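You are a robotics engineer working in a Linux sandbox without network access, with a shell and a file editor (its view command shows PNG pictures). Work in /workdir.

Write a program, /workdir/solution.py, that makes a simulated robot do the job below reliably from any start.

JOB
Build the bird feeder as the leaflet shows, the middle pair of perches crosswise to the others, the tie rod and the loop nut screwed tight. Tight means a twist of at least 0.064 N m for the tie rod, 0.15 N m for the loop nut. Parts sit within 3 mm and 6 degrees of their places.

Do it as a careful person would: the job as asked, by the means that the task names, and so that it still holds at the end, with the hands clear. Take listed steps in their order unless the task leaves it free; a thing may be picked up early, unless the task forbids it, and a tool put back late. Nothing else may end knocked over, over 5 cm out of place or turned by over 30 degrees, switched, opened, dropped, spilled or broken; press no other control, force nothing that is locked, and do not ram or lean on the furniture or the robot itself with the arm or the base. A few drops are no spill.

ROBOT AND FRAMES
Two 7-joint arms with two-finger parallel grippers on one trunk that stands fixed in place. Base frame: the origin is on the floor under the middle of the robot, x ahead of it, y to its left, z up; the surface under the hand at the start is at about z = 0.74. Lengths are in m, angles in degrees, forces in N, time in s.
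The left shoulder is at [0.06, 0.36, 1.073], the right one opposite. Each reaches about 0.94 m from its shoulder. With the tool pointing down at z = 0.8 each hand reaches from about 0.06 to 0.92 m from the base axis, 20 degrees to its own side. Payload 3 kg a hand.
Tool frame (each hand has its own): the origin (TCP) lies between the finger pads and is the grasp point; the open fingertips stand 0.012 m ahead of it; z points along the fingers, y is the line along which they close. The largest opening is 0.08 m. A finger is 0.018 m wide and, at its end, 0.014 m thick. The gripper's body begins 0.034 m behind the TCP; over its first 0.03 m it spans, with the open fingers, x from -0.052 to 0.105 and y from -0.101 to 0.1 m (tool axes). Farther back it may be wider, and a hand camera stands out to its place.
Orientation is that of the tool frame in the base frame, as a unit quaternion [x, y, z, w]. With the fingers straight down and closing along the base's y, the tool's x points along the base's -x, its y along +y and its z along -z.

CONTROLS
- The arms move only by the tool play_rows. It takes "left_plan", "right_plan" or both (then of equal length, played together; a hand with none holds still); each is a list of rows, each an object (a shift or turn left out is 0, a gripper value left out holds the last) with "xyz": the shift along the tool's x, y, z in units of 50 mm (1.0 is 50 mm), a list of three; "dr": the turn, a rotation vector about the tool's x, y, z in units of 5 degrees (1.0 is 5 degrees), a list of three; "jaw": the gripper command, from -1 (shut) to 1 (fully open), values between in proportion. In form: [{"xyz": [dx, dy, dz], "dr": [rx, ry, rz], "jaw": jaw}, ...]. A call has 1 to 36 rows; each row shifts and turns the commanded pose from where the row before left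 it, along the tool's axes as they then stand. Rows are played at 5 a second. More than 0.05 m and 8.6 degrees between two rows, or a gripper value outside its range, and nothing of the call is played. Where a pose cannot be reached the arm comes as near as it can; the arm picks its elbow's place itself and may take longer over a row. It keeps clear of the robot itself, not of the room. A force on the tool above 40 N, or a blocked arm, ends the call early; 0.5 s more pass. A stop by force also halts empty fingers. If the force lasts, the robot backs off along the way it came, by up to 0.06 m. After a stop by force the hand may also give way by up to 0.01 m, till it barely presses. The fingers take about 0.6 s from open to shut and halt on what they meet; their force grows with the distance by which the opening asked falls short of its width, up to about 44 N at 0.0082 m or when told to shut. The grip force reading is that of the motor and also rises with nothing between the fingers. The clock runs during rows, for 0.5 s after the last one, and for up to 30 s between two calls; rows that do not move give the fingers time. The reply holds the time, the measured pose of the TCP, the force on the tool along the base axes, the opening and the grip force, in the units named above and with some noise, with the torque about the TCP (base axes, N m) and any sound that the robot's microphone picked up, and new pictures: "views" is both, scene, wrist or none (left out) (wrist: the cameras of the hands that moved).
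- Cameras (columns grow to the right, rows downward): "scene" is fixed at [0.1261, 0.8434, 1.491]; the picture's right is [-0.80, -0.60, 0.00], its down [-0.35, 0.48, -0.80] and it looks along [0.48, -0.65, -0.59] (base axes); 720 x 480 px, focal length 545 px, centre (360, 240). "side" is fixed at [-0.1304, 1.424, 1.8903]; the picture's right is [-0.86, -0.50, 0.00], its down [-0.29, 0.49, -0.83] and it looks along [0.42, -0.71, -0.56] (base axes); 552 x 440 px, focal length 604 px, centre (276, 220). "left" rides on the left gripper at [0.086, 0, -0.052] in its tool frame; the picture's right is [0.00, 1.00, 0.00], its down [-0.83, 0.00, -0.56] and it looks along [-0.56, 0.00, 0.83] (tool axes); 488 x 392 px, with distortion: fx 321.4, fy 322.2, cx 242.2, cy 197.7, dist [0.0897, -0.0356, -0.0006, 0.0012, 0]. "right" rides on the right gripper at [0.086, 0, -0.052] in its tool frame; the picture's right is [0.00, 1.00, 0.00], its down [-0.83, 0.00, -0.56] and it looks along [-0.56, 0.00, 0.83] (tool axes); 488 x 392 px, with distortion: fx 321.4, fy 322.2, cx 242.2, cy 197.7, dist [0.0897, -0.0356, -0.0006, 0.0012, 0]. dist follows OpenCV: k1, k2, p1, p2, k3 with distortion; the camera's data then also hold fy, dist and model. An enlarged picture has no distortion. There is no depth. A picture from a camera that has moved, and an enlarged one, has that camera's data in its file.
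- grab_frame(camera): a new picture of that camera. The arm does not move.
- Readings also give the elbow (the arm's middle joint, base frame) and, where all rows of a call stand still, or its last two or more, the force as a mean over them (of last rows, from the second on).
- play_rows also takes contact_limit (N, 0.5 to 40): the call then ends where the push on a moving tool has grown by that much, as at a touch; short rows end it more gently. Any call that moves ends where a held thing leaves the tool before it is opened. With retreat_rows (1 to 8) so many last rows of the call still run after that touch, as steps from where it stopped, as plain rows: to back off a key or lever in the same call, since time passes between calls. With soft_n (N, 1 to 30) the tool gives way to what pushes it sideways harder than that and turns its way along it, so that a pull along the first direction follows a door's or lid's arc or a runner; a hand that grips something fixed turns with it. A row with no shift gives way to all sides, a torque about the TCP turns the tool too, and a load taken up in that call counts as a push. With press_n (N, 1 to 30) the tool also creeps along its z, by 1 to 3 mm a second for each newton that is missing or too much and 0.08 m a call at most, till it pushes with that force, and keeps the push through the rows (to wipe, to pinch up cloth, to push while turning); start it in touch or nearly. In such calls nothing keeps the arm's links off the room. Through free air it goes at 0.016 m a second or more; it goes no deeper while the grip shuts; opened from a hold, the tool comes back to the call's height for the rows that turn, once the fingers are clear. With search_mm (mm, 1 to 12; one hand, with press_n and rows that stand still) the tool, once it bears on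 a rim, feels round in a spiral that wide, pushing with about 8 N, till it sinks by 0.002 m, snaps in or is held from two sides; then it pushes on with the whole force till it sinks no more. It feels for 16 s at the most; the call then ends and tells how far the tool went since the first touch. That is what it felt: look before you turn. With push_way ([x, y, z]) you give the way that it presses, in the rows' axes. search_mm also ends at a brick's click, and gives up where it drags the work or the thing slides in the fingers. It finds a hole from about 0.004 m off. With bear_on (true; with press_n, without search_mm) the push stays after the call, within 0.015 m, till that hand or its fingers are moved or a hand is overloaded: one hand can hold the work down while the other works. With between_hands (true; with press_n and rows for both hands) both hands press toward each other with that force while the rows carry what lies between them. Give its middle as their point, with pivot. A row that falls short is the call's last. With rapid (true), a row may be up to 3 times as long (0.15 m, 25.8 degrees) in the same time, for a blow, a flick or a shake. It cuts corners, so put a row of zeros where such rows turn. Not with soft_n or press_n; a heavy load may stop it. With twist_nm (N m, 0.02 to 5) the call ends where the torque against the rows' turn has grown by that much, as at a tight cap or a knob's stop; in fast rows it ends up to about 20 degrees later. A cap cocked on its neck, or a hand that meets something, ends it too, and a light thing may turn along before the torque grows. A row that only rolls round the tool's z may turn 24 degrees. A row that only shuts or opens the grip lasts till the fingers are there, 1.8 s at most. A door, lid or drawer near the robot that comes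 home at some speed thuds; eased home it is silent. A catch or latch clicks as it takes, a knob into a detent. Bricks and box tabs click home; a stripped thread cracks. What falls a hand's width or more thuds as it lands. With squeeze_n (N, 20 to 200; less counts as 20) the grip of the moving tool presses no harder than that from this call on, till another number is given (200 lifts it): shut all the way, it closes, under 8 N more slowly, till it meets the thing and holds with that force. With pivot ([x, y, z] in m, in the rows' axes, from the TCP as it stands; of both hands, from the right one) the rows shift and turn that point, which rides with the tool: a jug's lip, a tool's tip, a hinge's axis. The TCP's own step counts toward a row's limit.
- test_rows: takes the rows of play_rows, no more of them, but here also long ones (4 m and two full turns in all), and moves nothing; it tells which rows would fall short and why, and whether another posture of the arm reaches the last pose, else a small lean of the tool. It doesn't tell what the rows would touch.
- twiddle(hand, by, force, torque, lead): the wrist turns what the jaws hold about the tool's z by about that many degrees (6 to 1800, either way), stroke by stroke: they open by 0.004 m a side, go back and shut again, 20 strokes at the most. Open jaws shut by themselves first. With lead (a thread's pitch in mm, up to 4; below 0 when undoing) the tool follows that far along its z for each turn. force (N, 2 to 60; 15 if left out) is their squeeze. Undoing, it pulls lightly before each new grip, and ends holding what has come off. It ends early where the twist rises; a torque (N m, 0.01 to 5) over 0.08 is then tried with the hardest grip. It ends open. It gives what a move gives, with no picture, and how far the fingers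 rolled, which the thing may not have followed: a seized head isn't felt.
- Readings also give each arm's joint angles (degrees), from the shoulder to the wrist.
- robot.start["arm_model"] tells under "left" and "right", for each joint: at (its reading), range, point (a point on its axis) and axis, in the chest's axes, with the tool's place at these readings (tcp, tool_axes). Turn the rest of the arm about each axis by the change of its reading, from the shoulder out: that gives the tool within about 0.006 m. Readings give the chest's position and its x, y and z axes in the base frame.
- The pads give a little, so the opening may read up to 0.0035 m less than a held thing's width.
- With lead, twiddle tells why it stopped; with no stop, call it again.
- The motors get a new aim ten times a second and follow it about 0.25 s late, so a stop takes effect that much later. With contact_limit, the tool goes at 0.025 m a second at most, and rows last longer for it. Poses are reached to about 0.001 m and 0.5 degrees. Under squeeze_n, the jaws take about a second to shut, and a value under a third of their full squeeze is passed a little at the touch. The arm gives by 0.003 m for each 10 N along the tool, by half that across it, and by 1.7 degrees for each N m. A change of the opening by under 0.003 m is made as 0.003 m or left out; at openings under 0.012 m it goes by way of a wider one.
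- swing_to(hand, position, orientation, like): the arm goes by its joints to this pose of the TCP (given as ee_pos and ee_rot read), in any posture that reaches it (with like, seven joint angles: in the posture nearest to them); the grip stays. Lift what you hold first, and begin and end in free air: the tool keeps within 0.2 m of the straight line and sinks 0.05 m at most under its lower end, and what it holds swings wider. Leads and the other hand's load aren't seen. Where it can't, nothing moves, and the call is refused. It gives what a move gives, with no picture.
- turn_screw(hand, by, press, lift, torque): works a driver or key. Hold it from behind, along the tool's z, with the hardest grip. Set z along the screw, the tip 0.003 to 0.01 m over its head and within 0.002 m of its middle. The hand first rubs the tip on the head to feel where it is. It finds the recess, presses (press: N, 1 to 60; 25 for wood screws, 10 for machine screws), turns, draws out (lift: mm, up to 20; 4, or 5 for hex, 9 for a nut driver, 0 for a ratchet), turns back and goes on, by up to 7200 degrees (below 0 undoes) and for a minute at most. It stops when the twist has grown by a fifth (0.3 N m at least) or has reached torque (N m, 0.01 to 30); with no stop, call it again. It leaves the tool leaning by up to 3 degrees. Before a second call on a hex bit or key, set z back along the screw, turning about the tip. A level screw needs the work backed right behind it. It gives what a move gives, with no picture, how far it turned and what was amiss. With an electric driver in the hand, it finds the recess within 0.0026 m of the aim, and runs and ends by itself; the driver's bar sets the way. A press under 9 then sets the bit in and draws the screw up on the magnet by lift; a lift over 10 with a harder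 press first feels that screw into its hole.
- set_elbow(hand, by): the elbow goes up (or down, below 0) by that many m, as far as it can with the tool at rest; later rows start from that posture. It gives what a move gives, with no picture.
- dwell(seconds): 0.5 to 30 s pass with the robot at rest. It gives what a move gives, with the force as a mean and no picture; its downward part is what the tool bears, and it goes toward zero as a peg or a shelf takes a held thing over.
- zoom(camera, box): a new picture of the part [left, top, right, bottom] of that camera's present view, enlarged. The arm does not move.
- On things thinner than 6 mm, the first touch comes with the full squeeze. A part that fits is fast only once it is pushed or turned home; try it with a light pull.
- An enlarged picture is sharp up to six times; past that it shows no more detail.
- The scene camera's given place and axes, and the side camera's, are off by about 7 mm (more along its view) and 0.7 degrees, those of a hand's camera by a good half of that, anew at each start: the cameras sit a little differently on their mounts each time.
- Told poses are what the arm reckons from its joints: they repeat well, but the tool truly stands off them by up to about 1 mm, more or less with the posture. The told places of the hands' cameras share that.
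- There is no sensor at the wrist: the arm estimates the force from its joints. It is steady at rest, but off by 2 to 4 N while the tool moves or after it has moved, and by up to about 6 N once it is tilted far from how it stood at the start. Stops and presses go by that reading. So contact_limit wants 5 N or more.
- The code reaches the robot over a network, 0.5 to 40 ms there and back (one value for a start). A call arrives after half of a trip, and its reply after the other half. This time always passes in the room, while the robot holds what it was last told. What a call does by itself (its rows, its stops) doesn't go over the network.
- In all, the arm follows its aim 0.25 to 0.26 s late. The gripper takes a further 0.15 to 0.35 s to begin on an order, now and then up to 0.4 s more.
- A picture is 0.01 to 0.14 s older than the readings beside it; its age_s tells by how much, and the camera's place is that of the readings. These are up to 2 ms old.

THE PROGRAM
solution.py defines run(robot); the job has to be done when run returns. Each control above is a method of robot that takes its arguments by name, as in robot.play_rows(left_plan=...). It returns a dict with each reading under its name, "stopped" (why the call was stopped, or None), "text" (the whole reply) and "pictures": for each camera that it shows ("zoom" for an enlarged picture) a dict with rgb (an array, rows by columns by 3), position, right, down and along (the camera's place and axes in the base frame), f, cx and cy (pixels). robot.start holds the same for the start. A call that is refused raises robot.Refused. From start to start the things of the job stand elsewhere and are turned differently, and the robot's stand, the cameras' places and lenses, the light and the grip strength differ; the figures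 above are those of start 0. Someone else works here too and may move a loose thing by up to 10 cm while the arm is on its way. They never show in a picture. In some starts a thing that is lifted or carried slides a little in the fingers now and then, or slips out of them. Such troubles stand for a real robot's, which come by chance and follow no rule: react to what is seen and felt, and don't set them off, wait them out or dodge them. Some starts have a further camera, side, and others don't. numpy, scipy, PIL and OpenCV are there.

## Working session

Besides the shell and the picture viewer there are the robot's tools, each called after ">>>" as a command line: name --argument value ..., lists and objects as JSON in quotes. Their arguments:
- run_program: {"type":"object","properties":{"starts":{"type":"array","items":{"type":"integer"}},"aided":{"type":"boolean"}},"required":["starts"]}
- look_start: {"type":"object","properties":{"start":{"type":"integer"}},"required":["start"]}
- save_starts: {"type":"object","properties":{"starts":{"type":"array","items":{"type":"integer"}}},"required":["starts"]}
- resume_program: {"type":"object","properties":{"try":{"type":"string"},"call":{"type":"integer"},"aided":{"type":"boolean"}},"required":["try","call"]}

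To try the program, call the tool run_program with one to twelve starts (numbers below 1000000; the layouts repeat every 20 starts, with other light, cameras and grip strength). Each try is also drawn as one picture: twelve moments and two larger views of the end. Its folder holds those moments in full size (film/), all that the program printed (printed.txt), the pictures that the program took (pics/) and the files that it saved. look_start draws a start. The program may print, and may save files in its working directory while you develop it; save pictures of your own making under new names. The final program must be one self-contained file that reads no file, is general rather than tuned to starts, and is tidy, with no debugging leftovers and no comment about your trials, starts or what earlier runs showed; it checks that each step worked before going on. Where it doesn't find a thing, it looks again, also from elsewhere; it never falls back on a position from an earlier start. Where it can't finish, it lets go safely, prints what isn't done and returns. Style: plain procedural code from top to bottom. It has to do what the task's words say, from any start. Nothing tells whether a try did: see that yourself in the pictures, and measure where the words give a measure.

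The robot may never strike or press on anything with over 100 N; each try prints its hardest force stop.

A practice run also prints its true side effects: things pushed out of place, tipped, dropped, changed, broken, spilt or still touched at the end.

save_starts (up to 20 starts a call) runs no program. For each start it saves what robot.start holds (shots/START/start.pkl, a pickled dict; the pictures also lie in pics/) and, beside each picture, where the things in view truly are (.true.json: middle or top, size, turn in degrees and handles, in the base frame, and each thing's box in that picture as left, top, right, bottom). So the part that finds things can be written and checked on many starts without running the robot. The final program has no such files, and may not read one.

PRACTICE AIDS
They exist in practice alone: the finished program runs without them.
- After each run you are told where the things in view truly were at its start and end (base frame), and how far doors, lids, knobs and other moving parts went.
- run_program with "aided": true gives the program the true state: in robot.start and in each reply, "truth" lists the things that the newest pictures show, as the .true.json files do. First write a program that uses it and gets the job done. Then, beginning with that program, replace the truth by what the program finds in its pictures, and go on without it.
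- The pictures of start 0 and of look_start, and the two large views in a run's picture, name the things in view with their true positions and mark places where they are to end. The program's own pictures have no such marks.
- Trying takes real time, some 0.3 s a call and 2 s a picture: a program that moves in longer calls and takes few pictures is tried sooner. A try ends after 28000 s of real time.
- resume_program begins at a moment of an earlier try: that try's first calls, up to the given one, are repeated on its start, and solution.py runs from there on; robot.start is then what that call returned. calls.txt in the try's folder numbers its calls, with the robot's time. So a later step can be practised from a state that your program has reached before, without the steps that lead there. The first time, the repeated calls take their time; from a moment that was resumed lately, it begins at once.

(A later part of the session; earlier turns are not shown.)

```bash
cd /workdir && cat src/80_build*
```

```text
# ---------------------------------------------------------------- building the feeder

def step(kind, support, *places):
    """A step of the leaflet: a part, the kind of part that it goes on, and its possible places on that."""
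    return {"kind": kind, "support": support, "places": places}


PERCH = step("perch", "block", *(half @ shift(38 * MM, 0, 12 * MM) for half in quarters(2)))
TIER = [PERCH, PERCH, step("tube", "block", shift(z=33 * MM))]
CROSSWISE = step("block", "tube", shift(z=45 * MM) @ turn("z", 90))
LEAFLET = [step("rod", "dish", shift(z=ROD_FOOT)), step("cone", "dish", shift(z=20 * MM)),
           step("block", "dish", *(shift(z=15 * MM) @ quarter for quarter in quarters(4)[:2])), *TIER,
           CROSSWISE, *TIER, CROSSWISE, *TIER,
           step("roof", "tube", shift(z=45 * MM)), step("nut", "roof", shift(z=40 * MM))]
# How far over its seat a part first meets what it goes on.
ENTRIES = {"cone": 0.0, "block": 5 * MM, "perch": 11 * MM, "tube": 5 * MM, "roof": 5 * MM, **THREADS}
ATTEMPTS = 9
DROOP = 4           # degrees by which a perch hangs in its loose socket
ROLL = 300          # degrees of the wrist's range that a stroke takes
LEAN = 3 * MM       # how far the hand is sent past a part that it leans on; the arm's give makes 10 N of that


def last_built(kind):
    return max((thing for thing in built_things() if thing["kind"] == kind), key=lambda thing: thing["pose"][2, 3])


def open_places(step):
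    """The step's places, on its support, that no part has taken yet."""
    taken = [thing["pose"][:3, 3] for thing in built_things() if thing["kind"] == step["kind"]]
    return [place for place in step["places"]
            if all(np.linalg.norm((last_built(step["support"])["pose"] @ place)[:3, 3] - point) > 0.02 for point in taken)]


def upright(place):
    return shift(*place[:3, 3]) @ turn("z", heading(place))


def seat_of(step, place):
    return upright(last_built(step["support"])["pose"]) @ place


def rise_for(kind, place):
    """How far over its seat a part is brought first: clear of its socket, or of the tie rod's top."""
    return 0.05 if kind in ("rod", "perch") else TABLE + ROD_TOP + 0.025 - place[2, 3]


def ways_to_fit(step, hand, grips, margin=0.002):
    def path_to(place, grip):
        path = approach(place, grip)
        return [shift(z=share * rise_for(step["kind"], place)) @ path[-1] for share in (1, 0.6)] + path

    places = open_places(step)
    ways = find_ways(hand, step["kind"], [seat_of(step, place) for place in places], grips, surroundings(), path_to, margin)
    return [{**way, "seat": inverse(seat_of(step, np.eye(4))) @ way["place"], "label": places[way["number"]]} for way in ways]


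def spin(degrees):
    """A clockwise turn about the feeder's axis."""
    middle = last_built("dish")["pose"][:3, 3]
    return shift(*middle) @ turn("z", -degrees) @ shift(*-middle)


def fitting_options(step, hand):
    """For each grip the easiest way to fit a part, and the angle that the feeder has to be turned by first."""
    ways, grips = [], FITTING[step["kind"]]
    for angle in {"rod": (0,), "perch": range(0, 181, 30)}.get(step["kind"], (0, 45)):
        move_things(built_things(), spin(angle))
        ways += [{**way, "angle": angle, "cost": way["cost"] + 1.5 * (angle > 0)} for way in ways_to_fit(step, hand, grips)]
        move_things(built_things(), spin(-angle))
        grips = [grip for grip in grips if not any(way["grip"] is grip and way["cost"] < 1.8 for way in ways)]
    return best_of_each_grip(sorted(ways, key=cost_of))


def fit_feeder(view, guess, low, high):
    """The dish's pose near a guess, turned by low to high degrees, in which a view shows the feeder, and the share."""
    feeder, dish, fits = built_things(), last_built("dish")["pose"], []
    telltales = [thing for thing in feeder if thing["kind"] in ("block", "perch")] or feeder
    for yaw in range(-(-low // 8) * 8, high + 1, 8):
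        start = guess @ turn("z", yaw)
        move_things(feeder, start @ inverse(dish))
        motion, share = measure([view], feeder, start, (5, 5, 0.5, 0.1, 0.1, 3), 10)
        move_things(feeder, motion)
        fits.append((level(motion @ start), (share + share_shown([view], telltales)) / 2 - 0.0003 * abs(yaw)))
        move_things(feeder, dish @ inverse(motion @ start))
    return max(fits, key=lambda fit: fit[1])


def move_feeder(place, share):
    if share < SEEN:
        raise Hitch("the feeder isn't where it was seen")
    move_things(built_things(), place @ inverse(last_built("dish")["pose"]))


def sight_feeder(robot, hand, low=0, high=0):
    view = photograph(robot, hand, corners_of(built_things()))
    move_feeder(*fit_feeder(view, last_built("dish")["pose"], low, high))


def locate_feeder(robot):
    """Finds where the feeder stands, in case it was moved; gives two views of it."""
    views = []
    top = corners_of([thing for thing in built_things() if thing["kind"] != "rod"])[:, 2].max()
    for degrees in (96, 0):
        dish = last_built("dish")["pose"]
        point = np.append(dish[:2, 3], top - 0.02)
        hand = look_at(robot, free_hands(point), point, (0.3, 0.38), (0, 15), away_from=views)
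        view = photograph(robot, hand)
        fits = [fit_feeder(view, dish, -degrees, degrees)]
        if fits[0][1] < 0.55:
            unknown = covered(view, [thing for thing in loose_things() if COLOURS[thing["kind"]] != "green"])
            reach = int(0.13 * view["f"] / project(view, point)[1])
            fits.append(fit_feeder(view, match_outline(view, "dish", dish, unknown, reach)[1], -96, 96))
        move_feeder(*max(fits, key=lambda fit: fit[1]))
        views.append(view)
    return views


def rolling(degrees, pace=24):
    """Rows that turn the tool about its z by pace degrees each; above 0 is the way that tightens."""
    count = int(abs(degrees) / pace) + 1
    return [{"dr": [0, 0, float(degrees) / count / 5]}] * count


def advancing(distance):
    return [{"xyz": [0, 0, float(distance) / 0.05]}]


def room_to_roll(hand, joints=None):
    """How many degrees the wrist can still turn the way that tightens."""
    joints = posture(hand) if joints is None else joints
    tools, axes, _ = chain(hand, joints[None])
    low, high = STATE["arm", hand]["limits"][6]
    return np.degrees(high - joints[6] if axes[0, 6] @ tools[0, :3, 2] > 0 else joints[6] - low)


def with_most_roll(ways):
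    """Of the easy ways, the one that leaves the wrist most room to turn."""
    return min(ways, key=lambda way: 0.3 * way["cost"] - room_to_roll(way["hand"], way["posture"]) / 100)


def turn_feeder(robot, degrees):
    """Turns the feeder by its tie rod, the way that tightens the rod, with its weight taken off the table."""
    rod, grip = last_built("rod"), FITTING["rod"][0]
    ways = [way for hand in free_hands(rod["pose"][:3, 3]) for way in ways_to_take(rod, hand, [grip])]
    if not ways:
        raise Hitch("no hand reaches the tie rod's top")
    hand = min(ways, key=cost_of)["hand"]
    set_opening(robot, hand, grip["opening"])
    travel(robot, hand, min(ways, key=cost_of)["posture"])
    play(robot, hand, rolling(min(0, room_to_roll(hand) - degrees - 10)))
    sight_feeder(robot, hand)
    path = approach(shift(*rod["pose"][:3, 3]) @ turn("z", heading(tool_pose(hand)) - heading(grip["pose"])), grip)
    STATE["way out", hand] = [path[1], path[0]]
    if not (glide(robot, hand, path[1], 0.012) and feel_to(robot, hand, path[-1])):
        raise Hitch("the hand can't get to the tie rod")
    settle(robot, hand, path[-1], 0.0004)
    shut(robot, hand, 200)
    play(robot, hand, advancing(-LEAN) + rolling(degrees, 10) + advancing(LEAN))
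    set_opening(robot, hand, grip["opening"])
    move_things(built_things(), spin(degrees))
    STATE["way out", hand] = [shift(z=0.075) @ tool_pose(hand)]
    way_out(robot, hand)
    sight_feeder(robot, hand, -8, degrees)


def fetch(robot, step):
    """Gets a part for a step into a hand that can fit it; gives that hand."""
    kind, fits = step["kind"], None
    for _ in range(12):
        fits = fits or {hand: fitting_options(step, hand) for hand in HANDS}
        fitters = {hand: [way["grip"] for way in ways] for hand, ways in fits.items() if ways}
        if not fitters:
            raise Hitch(f"no hand reaches the place of the {kind}")
        things, plans = find(robot, kind), []
        things = [thing for thing in things if thing.get("misplaced")] or things
        for thing in things:
            doubt = 0 if thing.get("views") else 1.5 - thing["score"]
            plans += [(way["cost"] + fit["cost"] + doubt, thing, way, fit) for hand in fitters for fit in fits[hand]
                      for way in ways_to_take(thing, hand, [fit["grip"]])[:1]]
        _, thing, way, fit = min(plans, key=lambda plan: plan[0], default=(0, None, None, None))
        thing = thing or max(things, key=lambda thing: bool(thing.get("views")) + thing["score"])
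        if not any(map(thing.get, ("views", "standing", "misplaced"))):
            look_closely(robot, thing)
        elif way and fit["angle"]:
            turn_feeder(robot, fit["angle"])
            fits = None
        elif way:
            if take(robot, thing, way):
                return way["hand"]
        else:
            takes = best_of_each_grip(sorted((way for hand in HANDS for way in
                                              ways_to_take(thing, hand, FITTING[kind] + CARRYING[kind], 0.0005)), key=cost_of))
            takes.sort(key=cost_of)
            if not takes:
                thing["score"], thing["views"] = 0.0, []
                raise Hitch(f"no hand can get at the {kind}")
            relay = plan_relay(thing, takes, fitters)
            first = relay[0] if relay else plan_handover(thing, takes, fitters)
            if take(robot, thing, first or takes[0]):
                if first and not relay:
                    hand_over(robot, first["hand"], fitters[other(first["hand"])])
                    return other(first["hand"])
                put_down(robot, thing["hand"], relay[1] if relay else ())
    raise Hitch(f"no {kind} can be had in a grip that fits")


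def line_up(robot, thing, place, height, pace=0.008):
    """Brings a held part over a place."""
    glide(robot, thing["hand"], shift(z=height) @ place @ inverse(thing["hold"]), pace)


def descend(robot, thing, place, heights):
    """Lowers a held part through some heights (mm) over a place, steering its foot; tells if it met nothing."""
    hand = thing["hand"]
    for height in heights:
        error = place[:3, 3] + height * MM * UP - thing["pose"][:3, 3]
        if not feel_to(robot, hand, shift(*error) @ tool_pose(hand), 0.002, 8.0):
            return False
    return True


def sight_rod_top(robot, thing):
    """Looks past the held part at the tie rod's top, and gives the place of that."""
    hand, rod = thing["hand"], last_built("rod")
    corners = corners_of([rod])
    top, choices = corners[corners[:, 2] > TABLE + ROD_TOP - 0.02], []
    for offset in [(0, 0, 0)] + [way[:3, 0] * size for way in quarters(8) for size in (0.02, 0.035, 0.05, 0.065, 0.08)]:
        view = view_from(hand, shift(*offset) @ tool_pose(hand))
        screens = np.concatenate([view["screens"], triangles_of([thing]) + offset])
        if inside(view, project(view, top)[0], 15).all() and not hidden(view, top, screens).any():
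            slant = np.linalg.norm(unit(top.mean(0) - view["pose"][:3, 3])[:2])
            choices.append((np.linalg.norm(offset) + 0.2 * slant * (thing["kind"] not in ("block", "tube")), offset))
    glide(robot, hand, shift(*min(choices, key=lambda choice: choice[0], default=(0, (0, 0, 0)))[1]) @ tool_pose(hand), 0.012)
    view = photograph(robot, hand, np.concatenate([top, corners_of([thing])]))
    measure_hold([view], thing)
    tip = shift(*apply(rod["pose"], (0, 0, ROD_TOP - ROD_FOOT)))
    motion, share = measure([photograph(robot, hand, top)], [rod], tip, (3, 3, 0.4, 0.3, 0.3, 0.01), 8)
    if share < SEEN:
        raise Hitch("the tie rod isn't where it was seen")
    return (motion @ tip)[:3, 3]


def sight_seat(robot, thing, step, seat, watcher=None):
    """Measures a held part and what it is to go on in the same pictures; gives the part's place."""
    support = last_built(step["support"])
    corners = corners_of([thing, support])
    corners = corners[np.linalg.norm(corners - thing["pose"][:3, 3], axis=1) < 0.09]
    views = [photograph(robot, thing["hand"], corners)]
    motion, share = measure(views, [support], support["pose"], (2, 2, 0.8, 0.3, 0.3, 2), 6)
    if share < CLEARLY:
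        raise Hitch(f"the {support['kind']} isn't where it was seen")
    move_things(built_things(), upright(motion @ support["pose"]) @ inverse(support["pose"]))
    if watcher:
        views.append(view_on(robot, watcher, support, corners))
    measure_hold(views + ([photograph(robot, thing["hand"])] if thing["kind"] == "rod" else []), thing)
    return seat_of(step, seat)


def thread_on(robot, thing, place):
    """Lowers a held part over the tie rod's top; the cone and the roof fit closely there."""
    kind, top = thing["kind"], place.copy()
    top[:2, 3] = sight_rod_top(robot, thing)[:2]
    top[2, 3] = TABLE + ROD_TOP - 5 * MM * (kind == "roof")
    line_up(robot, thing, top, 0.018)
    STATE["way out", thing["hand"]] = [shift(z=0.01) @ tool_pose(thing["hand"])]
    if kind in ("cone", "roof"):
        for offset in [np.eye(4)] + [quarter @ shift(0.8 * MM) @ inverse(quarter) for quarter in quarters(4)]:
            if descend(robot, thing, offset @ top, (12, 7, 3, 0, -4, -9, -12, -14, -17, -22)):
                break
            line_up(robot, thing, top, 0.018)
        else:
            raise Hitch(f"the {kind} doesn't go over the tie rod")
    return top


def check_way_down(thing, place):
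    """Raises a hitch if the hand's body or the arm would touch something, with a part held as it is now."""
    hand, tree = thing["hand"], surroundings()
    tools = np.array([shift(z=height) @ place @ inverse(thing["hold"])
                      for height in np.linspace(thing["pose"][2, 3] - place[2, 3], 0, 6)])
    postures, reached = solve(hand, tools, [posture(hand)] * len(tools))
    body = [(frame, half - MM) for frame, half in hand_boxes(gap(hand))[6:]]
    if not reached.all() or arm_room(hand, postures, tree).min() < 0.002 or hand_room(tools, body, tree).min() <= 0:
        raise Hitch(f"the {thing['kind']} has moved in the fingers, and leaves the arm no room")


def set_down(robot, thing, step, way, watcher):
    """Lines a held part up with what it goes on, lowers it into its seat and lets go."""
    hand, kind = thing["hand"], thing["kind"]
    place, entry = seat_of(step, way["seat"]), ENTRIES[kind] / MM
    hover = place @ shift(5 * MM * (kind == "perch"))
    check_way_down(thing, place)
    if not feel_to(robot, hand, shift(z=(entry + 14) * MM) @ hover @ inverse(thing["hold"]), 0.01, 12.0):
        raise Hitch(f"the {kind} has met something on its way down")
    for _ in range(3 * (kind not in ("cone", "roof"))):
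        place = sight_seat(robot, thing, step, way["seat"], watcher)
        distance, angle = difference(shift(z=(entry + 12) * MM) @ place, thing["pose"])
        check_way_down(thing, place)
        line_up(robot, thing, place, (entry + 11) * MM)
        if distance < 0.003 and angle < 2:
            break
    descend(robot, thing, place, (entry + 8, entry + 5, entry + 2.5, entry + 0.5, max(entry - 3, 1), 0))
    if thing["pose"][2, 3] - place[2, 3] > 0.003:
        raise Hitch(f"the {kind} doesn't go into its seat")
    release(robot, hand)
    STATE["astray"] = True
    STATE["way out", hand] = approach(tool_pose(hand), {"pose": np.eye(4)})[1::-1]
    way_out(robot, hand)


def misfit(thing, place):
    """How far a part is from a place, and by what angle, whichever way round it is."""
    distance, angle = min((difference(thing["pose"], place @ way) for way in SYMMETRIES[thing["kind"]]),
                          key=lambda error: error[0] + error[1] * MM)
    return distance, lean_of(thing["pose"]) if thing["kind"] in ("rod", "cone", "nut") else angle


def is_seated(views, thing, step):
    """Measures a part at its place, and what it stands on; tells whether it sits as it should."""
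    kind, support = thing["kind"], last_built(step["support"])
    motion, share = measure(views, [support], support["pose"], (1, 1, 1, 2, 2, 1), 4)
    if share > 0.45 and difference(motion @ support["pose"], support["pose"])[1] > 3.5:
        return False
    seat = min((seat_of(step, label) for label in open_places(step)), key=lambda place: sum(misfit(thing, place)))
    seat = seat @ turn("y", DROOP * (kind == "perch"))
    if kind == "nut":
        seat = seat @ turn("z", heading(thing["pose"]) - heading(seat))
    fits = []
    for guess, doubt in ((seat, 0.0), (thing["pose"], 0.03)):
        thing["pose"] = guess
        motion, share = measure(views, [thing], guess, (1, 1, 2, 2, 2, 0.01 if kind in ("rod", "cone") else 2), 6)
        fits.append((share - doubt, motion @ guess))
    share, thing["pose"] = max(fits, key=lambda fit: fit[0])
    distance, angle = misfit(thing, seat)
    return share > SEEN and distance < 0.0025 and angle < 4


def check_seat(robot, thing, step, hands):
    """Looks whether a part sits right, from where some hands are and, if it doesn't seem so, from other sides too."""
    support, views = last_built(step["support"]), []
    for count in range(3):
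        if count or not hands:
            point = middle_of(thing["kind"], thing["pose"])
            sides = (135, 165, 195, 225, 255, 105) if thing["kind"] == "perch" else range(0, 360, 30)
            hands = [look_at(robot, free_hands(point), point, (0.22, 0.3), (0, 15, 30),
                             np.add(sides, heading(thing["pose"])), views)]
        views += [view_on(robot, hand, support, corners_of([thing, support])) for hand in hands]
        if is_seated(views, thing, step):
            return True
    thing["views"] = views
    return False


def stroke(robot, hand, degrees, pace, lean=LEAN, **options):
    """Turns a gripped part the way that tightens, leaning on it; gives the degrees that it has turned by."""
    room = room_to_roll(hand)
    play(robot, hand, advancing(lean + PITCH * degrees / 360))
    if not play(robot, hand, rolling(degrees, pace), **options)["stopped"]:
        play(robot, hand, advancing(-lean))
    check_grip(hand)
    return room - room_to_roll(hand)


def turns_along(robot, hand, lean):
    """Gives a gripped part a short pull; tells whether its twist has turned the whole feeder on the table."""
    sight_feeder(robot, hand, -96, 88)
    before = last_built("dish")["pose"]
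    stroke(robot, hand, 24, 3, lean)
    sight_feeder(robot, hand, -24, 0)
    return difference(before, last_built("dish")["pose"])[1] > 6


def has_caught(robot, thing, step):
    """Lifts a part a little, and sees whether what it is screwed to comes along."""
    hand, support = thing["hand"], last_built(step["support"])
    low, lifts = tool_pose(hand)[2, 3], 0
    while tool_pose(hand)[2, 3] - low < 0.005 and lifts < 7:
        play(robot, hand, advancing(-0.003))
        lifts += 1
    view = photograph(robot, hand, corners_of([support]))
    play(robot, hand, advancing(0.003) * lifts)
    motion, share = measure([view], [support], support["pose"], (3, 3, 6, 1.5, 1.5, 5), 10)
    return share < SEEN or (motion @ support["pose"])[2, 3] - support["pose"][2, 3] > 0.0028


def start_thread(robot, thing, step, way):
    """Sets a held part on the mouth of its thread, gives it its first turn and lets go."""
    hand, kind = thing["hand"], thing["kind"]
    place, entry = seat_of(step, way["seat"]), THREADS[kind] / MM
    for _ in range(4):
        if kind == "nut":
            place[:2, 3] = thread_on(robot, thing, place)[:2, 3]
        else:
            line_up(robot, thing, place, (entry + 12) * MM)
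            place = sight_seat(robot, thing, step, way["seat"])
        descend(robot, thing, place, entry + np.array([9, 6, 4, 2, 0.5, -1.5, -3.5, -5.5, -7.5, -10]))
        degrees = room_to_roll(hand)
        thing["to turn"] = THREADS[kind] / PITCH * 360 - degrees
        stroke(robot, hand, degrees, 12)
        if has_caught(robot, thing, step):
            release(robot, hand)
            STATE["way out", hand] = [shift(z=0.075) @ tool_pose(hand)]
            return
        play(robot, hand, rolling(-degrees) + advancing(-0.015))
        del thing["to turn"]
    raise Hitch(f"the {kind}'s thread doesn't catch")


def screw_rod(robot, hand, rod):
    """Runs the tie rod down in long strokes, and tightens it; tells whether it is tight."""
    while rod["to turn"] > 1.5 * ROLL:
        play(robot, hand, rolling(room_to_roll(hand) - ROLL))
        grasp(robot, hand, rod, rod["grip"])
        rod["to turn"] -= stroke(robot, hand, ROLL, 20)
        release(robot, hand)
    note(robot.twiddle(hand=hand, by=rod["to turn"] + 400, force=15, torque=0.1, lead=PITCH / MM))
    rod["to turn"] = 0
    play(robot, hand, rolling(min(0, room_to_roll(hand) - 60)))
    grasp(robot, hand, rod, rod["grip"])
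    stroke(robot, hand, 18, 3, twist_nm=0.18)
    tight = turns_along(robot, hand, 0.0)
    release(robot, hand)
    return tight


def screw_nut(robot, hand, nut):
    """Runs the loop nut down in half turns, and tightens it; tells whether it is tight."""
    tight = False
    while not tight and nut["to turn"] > -900:
        play(robot, hand, rolling(-180 * (room_to_roll(hand) < 140)))
        grasp(robot, hand, nut, nut["grip"])
        tight = nut["to turn"] < 540 and turns_along(robot, hand, 1.5 * LEAN)
        if not tight:
            nut["to turn"] -= stroke(robot, hand, min(room_to_roll(hand), 200), 12, 1.5 * LEAN, twist_nm=0.28) + 20
        release(robot, hand)
    nut["to turn"] = 0
    return tight


def bring(robot, step):
    """Fetches a step's part, unless a hand has it, and brings it over its place; gives the part and its way."""
    kind = step["kind"]
    hand = next(filter(held_by, HANDS), None) or fetch(robot, step)
    thing = held_by(hand)
    measure_hold([photograph(robot, hand, corners_of([thing]))], thing)
    ways = ways_to_fit(step, hand, [present_grip(thing)], 0.0005)
    if not ways:
        put_down(robot, hand)
        raise Hitch(f"the {kind} can't be fitted as it was held")
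    way = with_most_roll(ways) if kind in THREADS else ways[0]
    travel(robot, hand, way["posture"])
    STATE["way out", hand] = [tool_pose(hand)]
    return thing, way


def screw_part(robot, step):
    """Starts a step's part in its thread, unless it stands there already, and screws it tight."""
    kind = step["kind"]
    thing = next((thing for thing in things_of(kind) if "to turn" in thing), None)
    if thing:
        ways = [way for hand in HANDS for way in ways_to_take(thing, hand, FITTING[kind])]
        if not ways or not reach_for(robot, thing, way := with_most_roll(ways)):
            raise Hitch(f"no hand gets at the {kind} to tighten it")
        thing["grip"] = way["grip"]
    else:
        thing, way = bring(robot, step)
        start_thread(robot, thing, step, way)
    tight = (screw_rod if kind == "rod" else screw_nut)(robot, way["hand"], thing)
    way_out(robot, way["hand"])
    if not tight:
        raise Hitch(f"the {kind} doesn't get tight")
    seat = seat_of(step, step["places"][0])
    thing["pose"] = shift(*seat[:3, 3]) @ turn("z", heading(thing["pose"]))
    if not check_seat(robot, thing, step, [way["hand"]]):
        raise Hitch(f"the {kind} doesn't sit right")
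    return thing


def set_part(robot, step):
    """Sets a step's part in its seat."""
    thing, way = bring(robot, step)
    watcher = None
    if step["kind"] == "perch":
        watcher = post_watcher(robot, thing, way["place"])
    else:
        thread_on(robot, thing, way["place"])
    set_down(robot, thing, step, way, watcher)
    if not check_seat(robot, thing, step, [hand for hand in HANDS if hand in (way["hand"], watcher)]):
        forget(thing)
        raise Hitch(f"the {step['kind']} doesn't sit right")
    return thing


# ---------------------------------------------------------------- putting things right after a hitch

def back_out(robot, hand):
    """Takes a hand out from among the things; a part that stands in its thread is left there."""
    if "to turn" in (held_by(hand) or ()):
        release(robot, hand)
        STATE["way out", hand] = [shift(z=0.075) @ tool_pose(hand)]
    way_out(robot, hand)


def part_at_place(views, step):
    """The part that some views show in or near one of a step's open places, if they show one."""
    kind, best = step["kind"], {"score": 0.5}
    span = {"block": 180, "tube": 90, "roof": 90, "nut": 180}.get(kind, 1)
    for label in open_places(step)[:2 if kind == "perch" else 1]:
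        for yaw in range(0, span, 15):
            for height in {0.0, ENTRIES[kind] / 2, ENTRIES[kind]}:
                thing = {"kind": kind, "pose": seat_of(step, label) @ shift(z=height) @ turn("z", yaw)}
                spread = (1, 1, 2, 0.5, 0.5, 5) if kind in THREADS else (4, 4, 2, 5, 5, 6)
                motion, share = measure(views, [thing], thing["pose"], spread, 10)
                if share - height > best["score"]:
                    best = {"kind": kind, "pose": motion @ thing["pose"], "score": share - height, "views": views}
    return best if "pose" in best else None


def recover(robot, step):
    """Backs the hands out and looks at everything anew; gives the step's part if that turns out to be in place."""
    for hand in HANDS:
        back_out(robot, hand)
    for thing in STATE["things"]:
        thing["views"] = []
    for thing in things_of(step["kind"]):
        if "to turn" in thing or thing.get("misplaced") and not thing.get("hand"):
            forget(thing)
            STATE["astray"] = True
    views = locate_feeder(robot)
    if not STATE["astray"]:
        return None
    thing = part_at_place(views, step)
    if thing is None:
        for view in views + sweep(robot):
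            update_things(view)
    elif step["kind"] in THREADS:
        left = thing["pose"][2, 3] - seat_of(step, step["places"][0])[2, 3]
        STATE["things"].append({**thing, "to turn": max(left / PITCH * 360, 0), "standing": True})
    else:
        STATE["things"].append(thing)
        if check_seat(robot, thing, step, []):
            return thing
        thing.update({"misplaced": True, "on rod": step["kind"] != "perch"})
    STATE["astray"] = False
    return None


def carry_out(robot, step):
    """Does a step of the leaflet, trying again after each hitch."""
    for thing in STATE["things"]:
        thing["views"] = []
    for attempt in range(ATTEMPTS):
        try:
            thing = recover(robot, step) if attempt else None
            thing = thing or (screw_part if step["kind"] in THREADS else set_part)(robot, step)
        except Hitch as hitch:
            print(f"Fitting the {step['kind']}: {hitch}.")
        else:
            STATE["things"].append({"kind": thing["kind"], "pose": upright(thing["pose"]), "built": True})
            forget(thing)
            STATE["astray"] = False
            return
    raise Hitch(f"the {step['kind']} can't be fitted")


def let_go(robot):
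    """Leaves the hands empty and clear."""
    for hand in HANDS:
        try:
            back_out(robot, hand)
            if held_by(hand):
                put_down(robot, hand)
            park(robot, hand)
        except Hitch as hitch:
            print(f"The {hand} hand stays where it is: {hitch}.")


def run(robot):
    begin(robot)
    steps = list(LEAFLET)
    try:
        survey(robot)
        while steps:
            carry_out(robot, steps[0])
            steps.pop(0)
        print("The feeder is built.")
    except Hitch as hitch:
        print(f"Stopped, as {hitch}. Not fitted: {', '.join(step['kind'] for step in steps)}.")
    let_go(robot)
```

```bash
cd /workdir && cat src/60_look.py src/70_handle.py
```

```text
# ---------------------------------------------------------------- looking with the hand cameras

SEEN = 0.33         # the share of a thing's edges that a picture has to show
CLEARLY = 0.48      # the same for a built part that another one is lined up by


def hand_screens(hand, place, count=None):
    """The triangles of the first of a hand's boxes, a little enlarged, with the tool at a pose."""
    boxes = [(frame, half + (2 * MM, 0, 3 * MM)) for frame, half in hand_boxes(gap(hand))[:count]]
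    return apply(place, box_triangles(boxes))


def view_from(hand, place):
    """What a hand's camera takes in with the tool at a pose, without a picture."""
    focal, centre, size = STATE["lens", hand]
    screens = np.concatenate([hand_screens(hand, place, 6), hand_screens(other(hand), tool_pose(other(hand)))])
    return {"pose": place @ CAMERA @ STATE["mount", hand], "f": focal, "centre": centre, "size": size, "hand": hand,
            "screens": screens}


def photograph(robot, hand, points=None):
    """A view without distortion from a hand's camera: of all that it sees, or enlarged round some points."""
    view = view_from(hand, tool_pose(hand))
    size = view["size"]
    middle, half = size / 2, size / 2
    if points is not None:
        pixels = project(view, points)[0]
        low, high = np.clip(pixels.min(0), 0, size), np.clip(pixels.max(0), 0, size)
        half = size / 2 * np.clip(np.max((high - low + 24) / size) * 1.15, 0.22, 1.0)
        middle = np.clip((low + high) / 2, half, size - half)
    picture = robot.zoom(camera=hand, box=np.r_[middle - half, middle + half].tolist())["pictures"]["zoom"]
    axes = Rotation.from_matrix(np.array([picture["right"], picture["down"], picture["along"]]).T).as_matrix()
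    told = pose(picture["position"], axes)
    view.update(rgb=picture["rgb"], f=picture["f"], centre=np.array([picture["cx"], picture["cy"]]) - 0.5,
                size=np.array(picture["rgb"].shape[1::-1]), told=told, pose=told @ STATE["mount", hand])
    return view


def corners_of(things):
    return np.concatenate([apply(thing["pose"], SHAPES[thing["kind"]]["corners"]) for thing in things])


def joined(things, frame):
    """The shapes of some things as one, in a frame."""
    parts = [(SHAPES[thing["kind"]], inverse(frame) @ thing["pose"]) for thing in things]
    return {"triangles": np.concatenate([apply(place, shape["triangles"]) for shape, place in parts]),
            "ends": np.concatenate([apply(place, shape["ends"]) for shape, place in parts]),
            "normals": np.concatenate([shape["normals"] @ place[:3, :3].T for shape, place in parts]),
            "crease": np.concatenate([shape["crease"] for shape, _ in parts])}


def measure(views, things, frame, spread, search):
    """The motion that takes some things, as one, to where the views show them, and the share of edges found.

    spread: how far (mm, degrees) they may be off along and about the frame's axes. search: in mm.
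    """
    others = triangles_of(t for t in STATE["things"] if not any(t is thing for thing in things))
    place, share = fit_edges(views, joined(things, frame), frame, np.multiply(spread, [MM] * 3 + [1] * 3), search * MM,
                             frame[:3, :3], others)
    return place @ inverse(frame), share


def share_shown(views, things):
    """The share of some things' edges that the views show just where the things are thought to be."""
    return measure(views, things, things[0]["pose"], [0.01] * 6, 0)[1]


def move_things(things, motion):
    for thing in things:
        place = motion @ thing["pose"]
        thing["pose"] = pose(place[:3, 3], Rotation.from_matrix(place[:3, :3]).as_matrix())


def free_hands(point):
    """The empty hands, the one nearer to a point first."""
    return [hand for hand in (HANDS if point[1] > 0 else HANDS[::-1]) if not held_by(hand)]


def facing(point, distance, tilt, yaw):
    """A pose of the tool in which its camera faces a point."""
    return shift(*point) @ tool(yaw, tilt) @ shift(*-(CAMERA @ (0, 0, distance, 1))[:3])


def look_at(robot, hands, point, distances, tilts, yaws=range(0, 360, 30), away_from=()):
    """Brings a camera to face a point with nothing high in between, unlike some earlier views; gives its hand."""
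    tools = [facing(point, distance, tilt, yaw) for distance in distances for tilt in tilts for yaw in yaws]
    tree = surroundings()
    choices = []
    for hand in hands:
        for cost, number, goal in workable(hand, [[place] for place in tools], hand_boxes(gap(hand)), tree, 0.02):
            eye = (tools[number] @ CAMERA)[:3, 3]
            sight = np.linspace(point + 0.07 * unit(eye - point), eye, 20)
            cost += 2 * (tree.query(sight)[0].min() < 0.02)
            cost += sum(4 * (unit(eye - point) @ unit(view["pose"][:3, 3] - point) > 0.88) for view in away_from)
            choices.append((0.5 * cost + 2 * detour(hand, goal) + 0.6 * hands.index(hand), hand, goal))
    for _, hand, goal in sorted(choices, key=lambda choice: choice[0])[:4]:
        try:
            travel(robot, hand, goal)
            return hand
        except Hitch as hitch:
            print("Looking from elsewhere:", hitch)
    raise Hitch("no camera can be brought to look there")


def watching_postures(thing, place):
    """Postures from which the free hand's camera sees a held part over its place from the side, the best first."""
    holder, hand = thing["hand"], other(thing["hand"])
    options = [(distance, tilt, side * angle, roll) for distance in (0.26, 0.36, 0.48) for tilt in (16, 27, 38)
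               for side in (1, -1) for angle in range(45, 136, 15) for roll in (0, 60, -60, 180)]
    tools = [facing(place[:3, 3], distance, tilt, heading(place) + 180 + angle) @ CAMERA @ turn("z", roll)
             @ inverse(CAMERA) for distance, tilt, angle, roll in options]
    arm = arm_cloud(holder, posture(holder), gap(holder))
    tree = surroundings(extra=np.concatenate([arm + offset - 0.015 * UP for offset in 0.04 * BALL[:8]]))
    over = shift(z=0.018) @ place
    screens = np.concatenate([triangles_of(t for t in STATE["things"] if t is not thing),
                              hand_screens(holder, over @ inverse(thing["hold"]))])
    probes, links, choices = apply(over, SHAPES[thing["kind"]]["cloud"]), cKDTree(arm), []
    for cost, number, goal in workable(hand, [[each] for each in tools], hand_boxes(gap(hand)), tree, 0.02, 200):
        view, (distance, _, angle, _) = view_from(hand, tools[number]), options[number]
        shown = 1 - hidden(view, probes, screens).mean()
        if shown > 0.4 and links.query(np.linspace(place[:3, 3], view["pose"][:3, 3])[25:])[0].min() > 0.025:
            choices.append((0.3 * cost + detour(hand, goal) + distance + abs(abs(angle) - 80) / 90 - 3 * shown, goal))
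    return [goal for _, goal in sorted(choices, key=lambda choice: choice[0])]


def post_watcher(robot, thing, place):
    """Brings the free hand's camera to watch a held part go into its place; gives that hand, or None."""
    hand = other(thing["hand"])
    for goal in watching_postures(thing, place)[:3]:
        try:
            swing_there(robot, hand, goal)
            return hand
        except Hitch as hitch:
            print("Watching from elsewhere:", hitch)
    return None


def view_on(robot, hand, support, points):
    """A view of some points, set right by where it shows a built part, if it does."""
    view = photograph(robot, hand, points)
    motion, share = measure([view], [support], support["pose"], (3, 3, 3, 0.3, 0.3, 0.5), 8)
    if share > CLEARLY:
        view["pose"] = inverse(motion) @ view["pose"]
    return view


def sweep(robot, offset=(0.0, 0.0)):
    """Wide views of the whole table."""
    views = []
    for hand in free_hands((0, 1)):
        side = 1 if hand == "left" else -1
        set_opening(robot, hand, 0.079)
        for x, y in ((0.68, 0.14), (0.68, 0.42), (0.38, 0.46), (0.38, 0.14)):
            try:
                look_at(robot, [hand], np.array([x + offset[0], side * (y + offset[1]), TABLE]), (0.5,), (-28, -14),
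                        range(0, 360, 45))
                views.append(photograph(robot, hand))
            except Hitch as hitch:
                print("A view is left out:", hitch)
    return views


def calibrate(hand, views, dish):
    """Finds how the camera sits on its mount, and where the dish is, from views of the dish; tells if they agree."""
    prior = np.diag(1 / np.r_[0.003, 0.003, 0.007, np.radians([0.3] * 3), 0.02, 0.02, 0.0005, np.radians([0.05, 0.05, 5])])
    amounts, guess = np.zeros(12), dish["pose"]
    for size in (0.008, 0.002):
        rows, values = [prior], [-prior @ amounts]
        for view in views:
            place, share = fit_edges([view], SHAPES["dish"], dish["pose"], (size, size, 1.3 * size, 1, 1, 3), 1.7 * size)
            if share < 0.5:
                continue
            matrix = edge_equations(view, place, *edge_samples(view, SHAPES["dish"], place), 1.8)[0]
            spread = np.linalg.inv(matrix.T @ matrix + np.eye(6)) + np.diag(np.r_[[0.0004] * 3, [0.002] * 3] ** 2)
            weights = np.linalg.cholesky(np.linalg.inv(spread)).T
            axes, lever = view["pose"][:3, :3], np.cross(np.eye(3), place[:3, 3] - view["pose"][:3, 3])
            rows.append(weights @ np.block([[-axes, lever @ axes, np.eye(3), np.zeros((3, 3))],
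                                            [np.zeros((3, 3)), -axes, np.zeros((3, 3)), np.eye(3)]]))
            values.append(weights @ np.r_[place[:3, 3] - dish["pose"][:3, 3],
                                          rotation_vector(place[:3, :3] @ dish["pose"][:3, :3].T)])
        matrix, offsets = np.vstack(rows), np.concatenate(values)
        change = np.linalg.lstsq(matrix, offsets, rcond=None)[0]
        amounts = amounts + change
        STATE["mount", hand] = twist(amounts[:6])
        dish["pose"] = pose(guess[:3, 3] + amounts[6:9], twist(amounts[6:])[:3, :3] @ guess[:3, :3])
        for view in views:
            view["pose"] = view["told"] @ STATE["mount", hand]
    return len(rows) > 3 and np.abs(matrix @ change - offsets).max() < 6


def level(place):
    """The pose of a thing that stands upright on the table."""
    return shift(*place[:2, 3], TABLE) @ turn("z", heading(place))


def calibrate_on_dish(robot, hand):
    for _ in range(3):
        dish = find(robot, "dish")[0]
        STATE["mount", hand], dish["pose"], views = np.eye(4), level(dish["pose"]), []
        for yaw, tilt, distance in ((0, -30, 0.33), (90, -5, 0.19), (180, -34, 0.2), (270, -5, 0.19), (0, 10, 0.17)):
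            try:
                look_at(robot, [hand], dish["pose"][:3, 3] + 0.02 * UP, (distance, distance + 0.06), (tilt, tilt - 15),
                        (yaw - 30, yaw, yaw + 30))
                views.append(photograph(robot, hand, corners_of([dish])))
            except Hitch as hitch:
                print("A view is left out:", hitch)
        if calibrate(hand, views, dish):
            dish["pose"] = level(dish["pose"])
            return
        STATE["mount", hand] = np.eye(4)
        forget(dish)
    raise Hitch(f"the {hand} camera's views of the dish don't agree")


def find(robot, kind):
    """The loose things of a kind; if none is known, the table is searched, from other places each time."""
    for offset in ((0.0, 0.0), (-0.08, 0.1), (0.08, -0.1), None):
        things = [thing for thing in things_of(kind) if not thing.get("built")]
        if things:
            return things
        if offset:
            for view in sweep(robot, offset):
                update_things(view)
    raise Hitch(f"no {kind} is to be seen")


def look_closely(robot, thing):
    """Looks anew, from near by, at what lies where a loose thing was seen."""
    middle = middle_of(thing["kind"], thing["pose"])
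    distance = 0.19 + 1.2 * SHAPES[thing["kind"]]["radius"]
    hand = look_at(robot, free_hands(middle), middle, (distance, distance + 0.05), (-20, -5),
                   away_from=STATE["misleading"][-2:])
    set_opening(robot, hand, 0.079)
    view = photograph(robot, hand)
    for near in loose_things():
        if np.linalg.norm(middle_of(near["kind"], near["pose"]) - middle) < 0.025:
            forget(near)
    update_things(view)
    nearby = [near for near in loose_things() if np.linalg.norm(middle_of(near["kind"], near["pose"]) - middle) < 0.06]
    for near in nearby:
        near["views"] = [view]
    if not any(near["kind"] == thing["kind"] for near in nearby):
        update_things(photograph(robot, look_at(robot, [hand], middle, (0.42, 0.48), (-25, -10), away_from=[view])))


def survey(robot):
    """Finds the leaflet, the rack and the parts, from high over them all, and calibrates the cameras."""
    views = []
    for offset in ((0.0, 0.0), (0.07, -0.08), (-0.07, 0.08)):
        views += sweep(robot, offset)
        if not things_of("leaflet"):
            find_leaflet(views)
        if not things_of("rack"):
            find_rack(views)
        if things_of("leaflet") and things_of("rack"):
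            break
    for view in views:
        update_things(view)
    STATE["floor"] = TABLE + 0.055
    for hand in HANDS[::-1]:
        calibrate_on_dish(robot, hand)
    max(things_of("dish"), key=lambda dish: dish["score"])["built"] = True
    for view in views:
        view["pose"] = view["told"] @ STATE["mount", view["hand"]]
    for rack in things_of("rack"):
        rack["pose"] = level(fit_edges(views, SHAPES["rack"], rack["pose"], (0.01, 0.01, 0.001, 0.2, 0.2, 3), 0.012)[0])
        things_of("rod")[0]["pose"] = rack["pose"] @ shift(z=0.004)
    for thing in loose_things():
        forget(thing)
    for view in views:
        update_things(view)
    STATE["floor"] = TABLE + 0.0015
    likeliest = [thing for kind, number in NUMBERS.items()
                 for thing in sorted(things_of(kind), key=lambda thing: -thing["score"])[:number]]
    STATE["area"] = Delaunay([thing["pose"][:2, 3] for thing in likeliest])


def begin(robot):
    STATE.clear()
    STATE.update(things=[], misleading=[], troubles=[], refused=[], astray=False, now=robot.start, floor=TABLE + ROD_TOP + 0.02, wall=1.0)
    set_up_arms(robot.start)
    for hand, side in (("left", 1), ("right", -1)):
        picture = robot.start["pictures"][hand]
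        STATE["lens", hand] = picture["f"], np.array([picture["cx"], picture["cy"]]), np.array(picture["rgb"].shape[1::-1])
        STATE["mount", hand] = np.eye(4)
        STATE["home", hand] = reach_paths(hand, [[shift(0.33, 0.58 * side, 1.17) @ tool(0)]], surroundings())[0][0]


# ---------------------------------------------------------------- taking parts, putting them down, handing them over

MEETING_SPOTS = [(x, y, TABLE + z) for x, z in ((0.42, 0.17), (0.58, 0.17), (0.4, 0.32), (0.56, 0.42))
                 for y in (-0.2, 0.0, 0.2)]


def approach(place, grip):
    """The tool's poses on the way to a grip, from where it takes a last look."""
    end = place @ grip["pose"]
    return [shift(z=0.055) @ end @ shift(z=-0.03), shift(z=0.04) @ end, shift(z=0.02) @ end, end]


def find_ways(hand, kind, places, grips, tree, path_to=approach, margin=0.003):
    """The ways in which a hand can have a part at one of some places in one of some grips, the easiest first."""
    ways = []
    for opening in sorted({grip["opening"] for grip in grips}):
        options = [{"hand": hand, "grip": grip, "number": number, "place": place @ symmetry}
                   for grip in grips if grip["opening"] == opening
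                   for number, place in enumerate(places) for symmetry in SYMMETRIES[kind]]
        paths = [path_to(option["place"], option["grip"]) for option in options]
        for cost, k, first in workable(hand, paths, hand_boxes(opening), tree, margin) if paths else ():
            ways.append({**options[k], "cost": cost, "posture": first})
    return sorted(ways, key=cost_of)


def cost_of(way):
    return way["cost"]


def best_of_each_grip(ways):
    return list({id(way["grip"]): way for way in ways[::-1]}.values())


def ways_to_take(thing, hand, grips, margin=0.002):
    """The ways to take a part where it lies; those like one that has failed there count as harder."""
    ways = find_ways(hand, thing["kind"], [thing["pose"]], grips, surroundings(), margin=margin)
    for way in ways:
        apart = [difference(way["place"] @ way["grip"]["pose"], place) for name, place in STATE["troubles"] if name == hand]
        way["cost"] += sum(distance < 0.015 and angle < 20 for distance, angle in apart)
    return sorted(ways, key=cost_of)


def present_grip(thing):
    return {**thing["grip"], "pose": inverse(thing["hold"])}


def sharpen(robot, hand, thing):
    """Measures a loose part from where the hand is about to take it; it may turn out to lie another way."""
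    view = photograph(robot, hand, corners_of([thing]))
    views, seen, fits = thing.get("views", []) + [view], thing["pose"], []
    tries = [(seen, (4, 4, 1.2, 1, 1, 4), 0.0), (seen, (6, 6, 6, 7, 7, 7), 0.06)]
    tries += [(rival, (5, 5, 3, 3, 3, 7), 0.08) for rival in thing.pop("rivals", [])]
    for guess, spread, doubt in [(seen, (2, 2, 0.3, 1, 1, 0.01), 0.0)] if thing.get("standing") else tries:
        thing["pose"] = guess
        frame = guess if thing.get("standing") else shift(*middle_of(thing["kind"], guess))
        motion, share = measure(views, [thing], frame, spread, 10)
        fits.append((share - doubt, motion @ guess))
        if max(fit[0] for fit in fits) > 0.7:
            break
    share, thing["pose"] = max(fits, key=lambda fit: fit[0])
    if min(share, share_shown([view], [thing])) < SEEN:
        STATE["misleading"] += thing.get("views", [])
        raise Hitch(f"the {thing['kind']} isn't where it was seen")
    thing["views"] = views[:2]


def measure_hold(views, thing):
    """Finds how a part sits in the fingers, which it may have slid or swung in."""
    frame, first = tool_pose(thing["hand"]), thing["first hold"]
    swing = np.degrees(0.003 / SHAPES[thing["kind"]]["radius"])
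    close, wide = (1.5, 0.5, 1.5, 0.5, min(swing, 3), 0.7), (5, 1, 5, 2, min(4 * swing, 10), 3)
    tries = [(0, close, 4, 0.0, 0.6), (0, wide, 14, 0.05, 0.5)]
    tries += [(angle, wide, 10, 0.12, 0.6) for angle in (12, -12, 24, -24, 40, -40)]
    fits = []
    for angle, spread, search, doubt, enough in tries:
        thing["pose"] = frame @ shift(z=0.005) @ turn("y", angle) @ shift(z=-0.005) @ first
        motion, share = measure(views, [thing], frame, spread, search)
        fits.append((share - doubt, inverse(frame) @ motion @ thing["pose"], doubt))
        if max(fit[0] for fit in fits) > enough and (doubt or difference(motion @ frame, frame)[0] < 0.003):
            break
    share, hold, doubt = max(fits, key=lambda fit: fit[0])
    if share >= SEEN:
        thing.update({"hold": hold, "first hold": hold if doubt else first})
    thing["pose"] = frame @ thing["hold"]
    if share < SEEN:
        raise Hitch(f"the {thing['kind']} doesn't sit in the fingers as it should")


def grasp(robot, hand, thing, grip):
    shut(robot, hand, 36)
    if not -0.005 < gap(hand) - grip["width"] < 0.003 or gap(hand) < 0.0015:
        set_opening(robot, hand, grip["opening"])
        raise Hitch(f"the fingers have missed the {thing['kind']}")
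    thing.update(hand=hand, grip=grip, width=gap(hand), standing=False, views=[])
    thing["hold"] = thing["first hold"] = inverse(grip["pose"])
    note(STATE["now"])


def release(robot, hand):
    thing = held_by(hand)
    thing["hand"] = None
    set_opening(robot, hand, thing["grip"]["opening"])


def way_out(robot, hand):
    """Takes a hand back along the way by which it came in among the things."""
    while STATE.get(("way out", hand)):
        glide(robot, hand, STATE["way out", hand].pop(0), 0.008)


def reach_for(robot, thing, way):
    """Brings the open fingers round a part; gives False if a last look calls for another way."""
    hand, grip = way["hand"], way["grip"]
    thing["pose"] = way["place"]
    STATE["troubles"].append((hand, way["place"] @ grip["pose"]))
    set_opening(robot, hand, grip["opening"])
    travel(robot, hand, way["posture"])
    sharpen(robot, hand, thing)
    path = approach(thing["pose"], grip)
    distance, angle = difference(path[0], tool_pose(hand))
    if distance > 0.02 or angle > 12 or hand_room(np.array(path), hand_boxes(grip["opening"]), surroundings()).min() < 0.0003:
        return False
    STATE["way out", hand] = [path[1], path[0]]
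    if not (glide(robot, hand, path[1], 0.012) and feel_to(robot, hand, path[-1])):
        raise Hitch(f"the hand can't get to the {thing['kind']}")
    settle(robot, hand, path[-1], 0.0007)
    return True


def take(robot, thing, way):
    """Picks a part up, and off the tie rod if it is on that; gives False if a last look calls for another way."""
    if not reach_for(robot, thing, way):
        return False
    hand = way["hand"]
    grasp(robot, hand, thing, way["grip"])
    STATE["troubles"].pop()
    rise = TABLE + ROD_TOP + 0.025 - thing["pose"][2, 3] if thing.pop("on rod", False) else 0.08
    STATE["way out", hand] = [shift(z=rise) @ tool_pose(hand)]
    way_out(robot, hand)
    return True


def free_places(thing, near, rest):
    """Poses in which a part could lie in some way on open spots of the table, near a point."""
    kind = thing["kind"]
    grid = np.stack(np.meshgrid(np.arange(0.28, 0.8, 0.02), np.arange(-0.6, 0.6, 0.02)), -1).reshape(-1, 2)
    room = cKDTree(surroundings(thing).data[:, :2]).query(grid)[0] - SHAPES[kind]["radius"]
    merit = np.minimum(room, 0.08) - 0.25 * np.linalg.norm(grid - near[:2], axis=1)
    beyond = [STATE["area"].find_simplex(grid + 0.015 * way[:2, 0]) < 0 for way in quarters(4)]
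    merit[(room < 0.02) | np.any(beyond, 0)] = -np.inf
    places = []
    while np.isfinite(merit.max()) and len(places) < 48:
        spot = grid[merit.argmax()]
        merit[np.linalg.norm(grid - spot, axis=1) < 0.07] = -np.inf
        places += [shift(*spot) @ turned @ shift(*-middle_of(kind, rest)[:2]) @ rest for turned in quarters(8)]
    return places


def put_down(robot, hand, places=()):
    """Lays the held part on the table: at one of some places if it can, else anywhere, best the right way up."""
    thing = held_by(hand)
    kind, near = thing["kind"], tool_pose(hand)[:3, 3]
    try:
        measure_hold([photograph(robot, hand, corners_of([thing]))], thing)
    except Hitch as hitch:
        print("Going by the last look:", hitch)
    as_held = rests(kind, *(pose(rotation=(tool(0, tilt) @ thing["hold"])[:3, :3]) for tilt in (0, -25)))
    ways = find_ways(hand, kind, places, [present_grip(thing)], surroundings(), margin=0.001)
    for rest in RESTS[kind] + [shift(z=height) @ rest for height in (0.002, 0.015) for rest in as_held]:
        ways = ways or find_ways(hand, kind, free_places(thing, near, rest), [present_grip(thing)], surroundings(),
                                 margin=0.001)
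    if not ways:
        raise Hitch(f"there is no way to put the {kind} down")
    travel(robot, hand, ways[0]["posture"])
    path = approach(ways[0]["place"], ways[0]["grip"])
    STATE["way out", hand] = [path[1], path[0]]
    glide(robot, hand, path[2], 0.01)
    feel_to(robot, hand, shift(z=0.001) @ path[-1], 0.003)
    release(robot, hand)
    thing["score"] = 0.5
    way_out(robot, hand)


def plan_relay(thing, takes, fitters):
    """A way to take a part, and places to lay it on from which a hand can take it to build it in."""
    kind, tree = thing["kind"], surroundings(thing)
    places = free_places(thing, np.array([0.45, 0.0]), RESTS[kind][0])
    goals = sorted((way for hand, grips in fitters.items() for way in find_ways(hand, kind, places, grips, tree)),
                   key=cost_of)[:10]
    plans = []
    for first in takes[:14]:
        puts = find_ways(first["hand"], kind, [goal["place"] for goal in goals], [first["grip"]], tree)
        if puts:
            plans.append((first["cost"] + puts[0]["cost"], first, [goals[put["number"]]["place"] for put in puts[:3]]))
    return min(plans, key=lambda plan: plan[0])[1:] if plans else None


def backed(place):
    """The tool's poses on its way straight in to a pose."""
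    return [place @ shift(z=-back) for back in (0.06, 0.03, 0.0)]


def plan_meeting(kind, giver, given, grips):
    """Where two hands can meet so that the other one gets a part in one of some grips: a cost and their ways."""
    taker, tree = other(giver), surroundings()
    crowd = cKDTree(np.concatenate([apply(given["pose"], box_points(hand_boxes(opening)))
                                    for opening in (given["width"], given["opening"])] + [SHAPES[kind]["cloud"]]))
    pairs = [(grip, symmetry) for grip in grips for symmetry in SYMMETRIES[kind][::1 + len(SYMMETRIES[kind]) // 9]]
    rooms = [hand_room(np.array(backed(symmetry @ grip["pose"])), hand_boxes(grip["opening"]), crowd, -1.0).min()
             for grip, symmetry in pairs]
    options = []
    for k in np.argsort(rooms)[::-1][:4]:
        grip, symmetry = pairs[k]
        first, second = -given["pose"][:3, 2], -(symmetry @ grip["pose"])[:3, 2]
        apart = unit(first - second) * (1 if giver == "left" else -1)
        both = unit(first + second + 0.02 * np.cross(apart, (0.3, 0.5, 0.8)))
        middle = (given["pose"][:3, 3] + (symmetry @ grip["pose"])[:3, 3]) / 2
        frame = pose(middle, np.column_stack([np.cross(apart, both), apart, both]))
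        options += [(grip, symmetry, shift(*spot) @ turn("y", roll) @ inverse(frame), 0.004 / rooms[k] + 3 * (spot[2] - TABLE))
                    for spot in MEETING_SPOTS for roll in (0, -45, -90) if rooms[k] > 0.003]
    if not options:
        return None
    boxes = hand_boxes(given["opening"])
    gives = workable(giver, [backed(place @ given["pose"])[::-1] for _, _, place, _ in options],
                     boxes + [part_box(kind, inverse(given["pose"]))], tree, 0.02)
    plans = []
    for cost, number, first in gives[:12]:
        grip, symmetry, place, extra = options[number]
        ways = workable(taker, [backed(place @ symmetry @ grip["pose"])], hand_boxes(grip["opening"]), tree, 0.02)
        if ways and arm_room(taker, ways[0][2][None], cKDTree(arm_cloud(giver, first, given["opening"])))[0] > 0.015:
            plans.append({"cost": cost + ways[0][0] + extra, "postures": (first, ways[0][2]), "grip": grip,
                          "symmetry": symmetry})
    return min(plans, key=cost_of, default=None)


def plan_handover(thing, takes, fitters):
    """A way to take a part from which the other hand can take it over to build it in."""
    plans = []
    for first in takes:
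        meeting = plan_meeting(thing["kind"], first["hand"], first["grip"], fitters.get(other(first["hand"]), []))
        if meeting:
            plans.append((first["cost"] + meeting["cost"], first))
        if len(plans) == 4:
            break
    return min(plans, key=lambda plan: plan[0])[1] if plans else None


def hand_over(robot, giver, grips):
    thing, taker = held_by(giver), other(giver)
    measure_hold([photograph(robot, giver, corners_of([thing]))], thing)
    meeting = plan_meeting(thing["kind"], giver, present_grip(thing), grips)
    if meeting is None:
        raise Hitch(f"the hands can't meet to pass the {thing['kind']}")
    grip, given = meeting["grip"], thing["grip"]
    set_opening(robot, taker, grip["opening"])
    travel(robot, giver, meeting["postures"][0])
    swing_there(robot, taker, meeting["postures"][1])
    views = [photograph(robot, hand, corners_of([thing])) for hand in (giver, taker)]
    measure_hold(views[:1], thing)
    motion, share = measure(views[1:], [thing], shift(*middle_of(thing["kind"], thing["pose"])), (2, 2, 2, 1.5, 1.5, 1.5), 6)
    if share < SEEN:
        raise Hitch(f"the {taker} hand doesn't see the {thing['kind']} that it is to take")
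    path = backed(motion @ thing["pose"] @ meeting["symmetry"] @ grip["pose"])
    STATE["way out", taker] = path[:1]
    if not (glide(robot, taker, path[1], 0.01) and feel_to(robot, taker, path[2])):
        raise Hitch(f"the {taker} hand can't get to the {thing['kind']}")
    settle(robot, taker, path[2], 0.0005)
    grasp(robot, taker, thing, grip)
    STATE["way out", taker], STATE["way out", giver] = [], backed(tool_pose(giver))[:1]
    set_opening(robot, giver, given["opening"])
    way_out(robot, giver)
    park(robot, giver)
```

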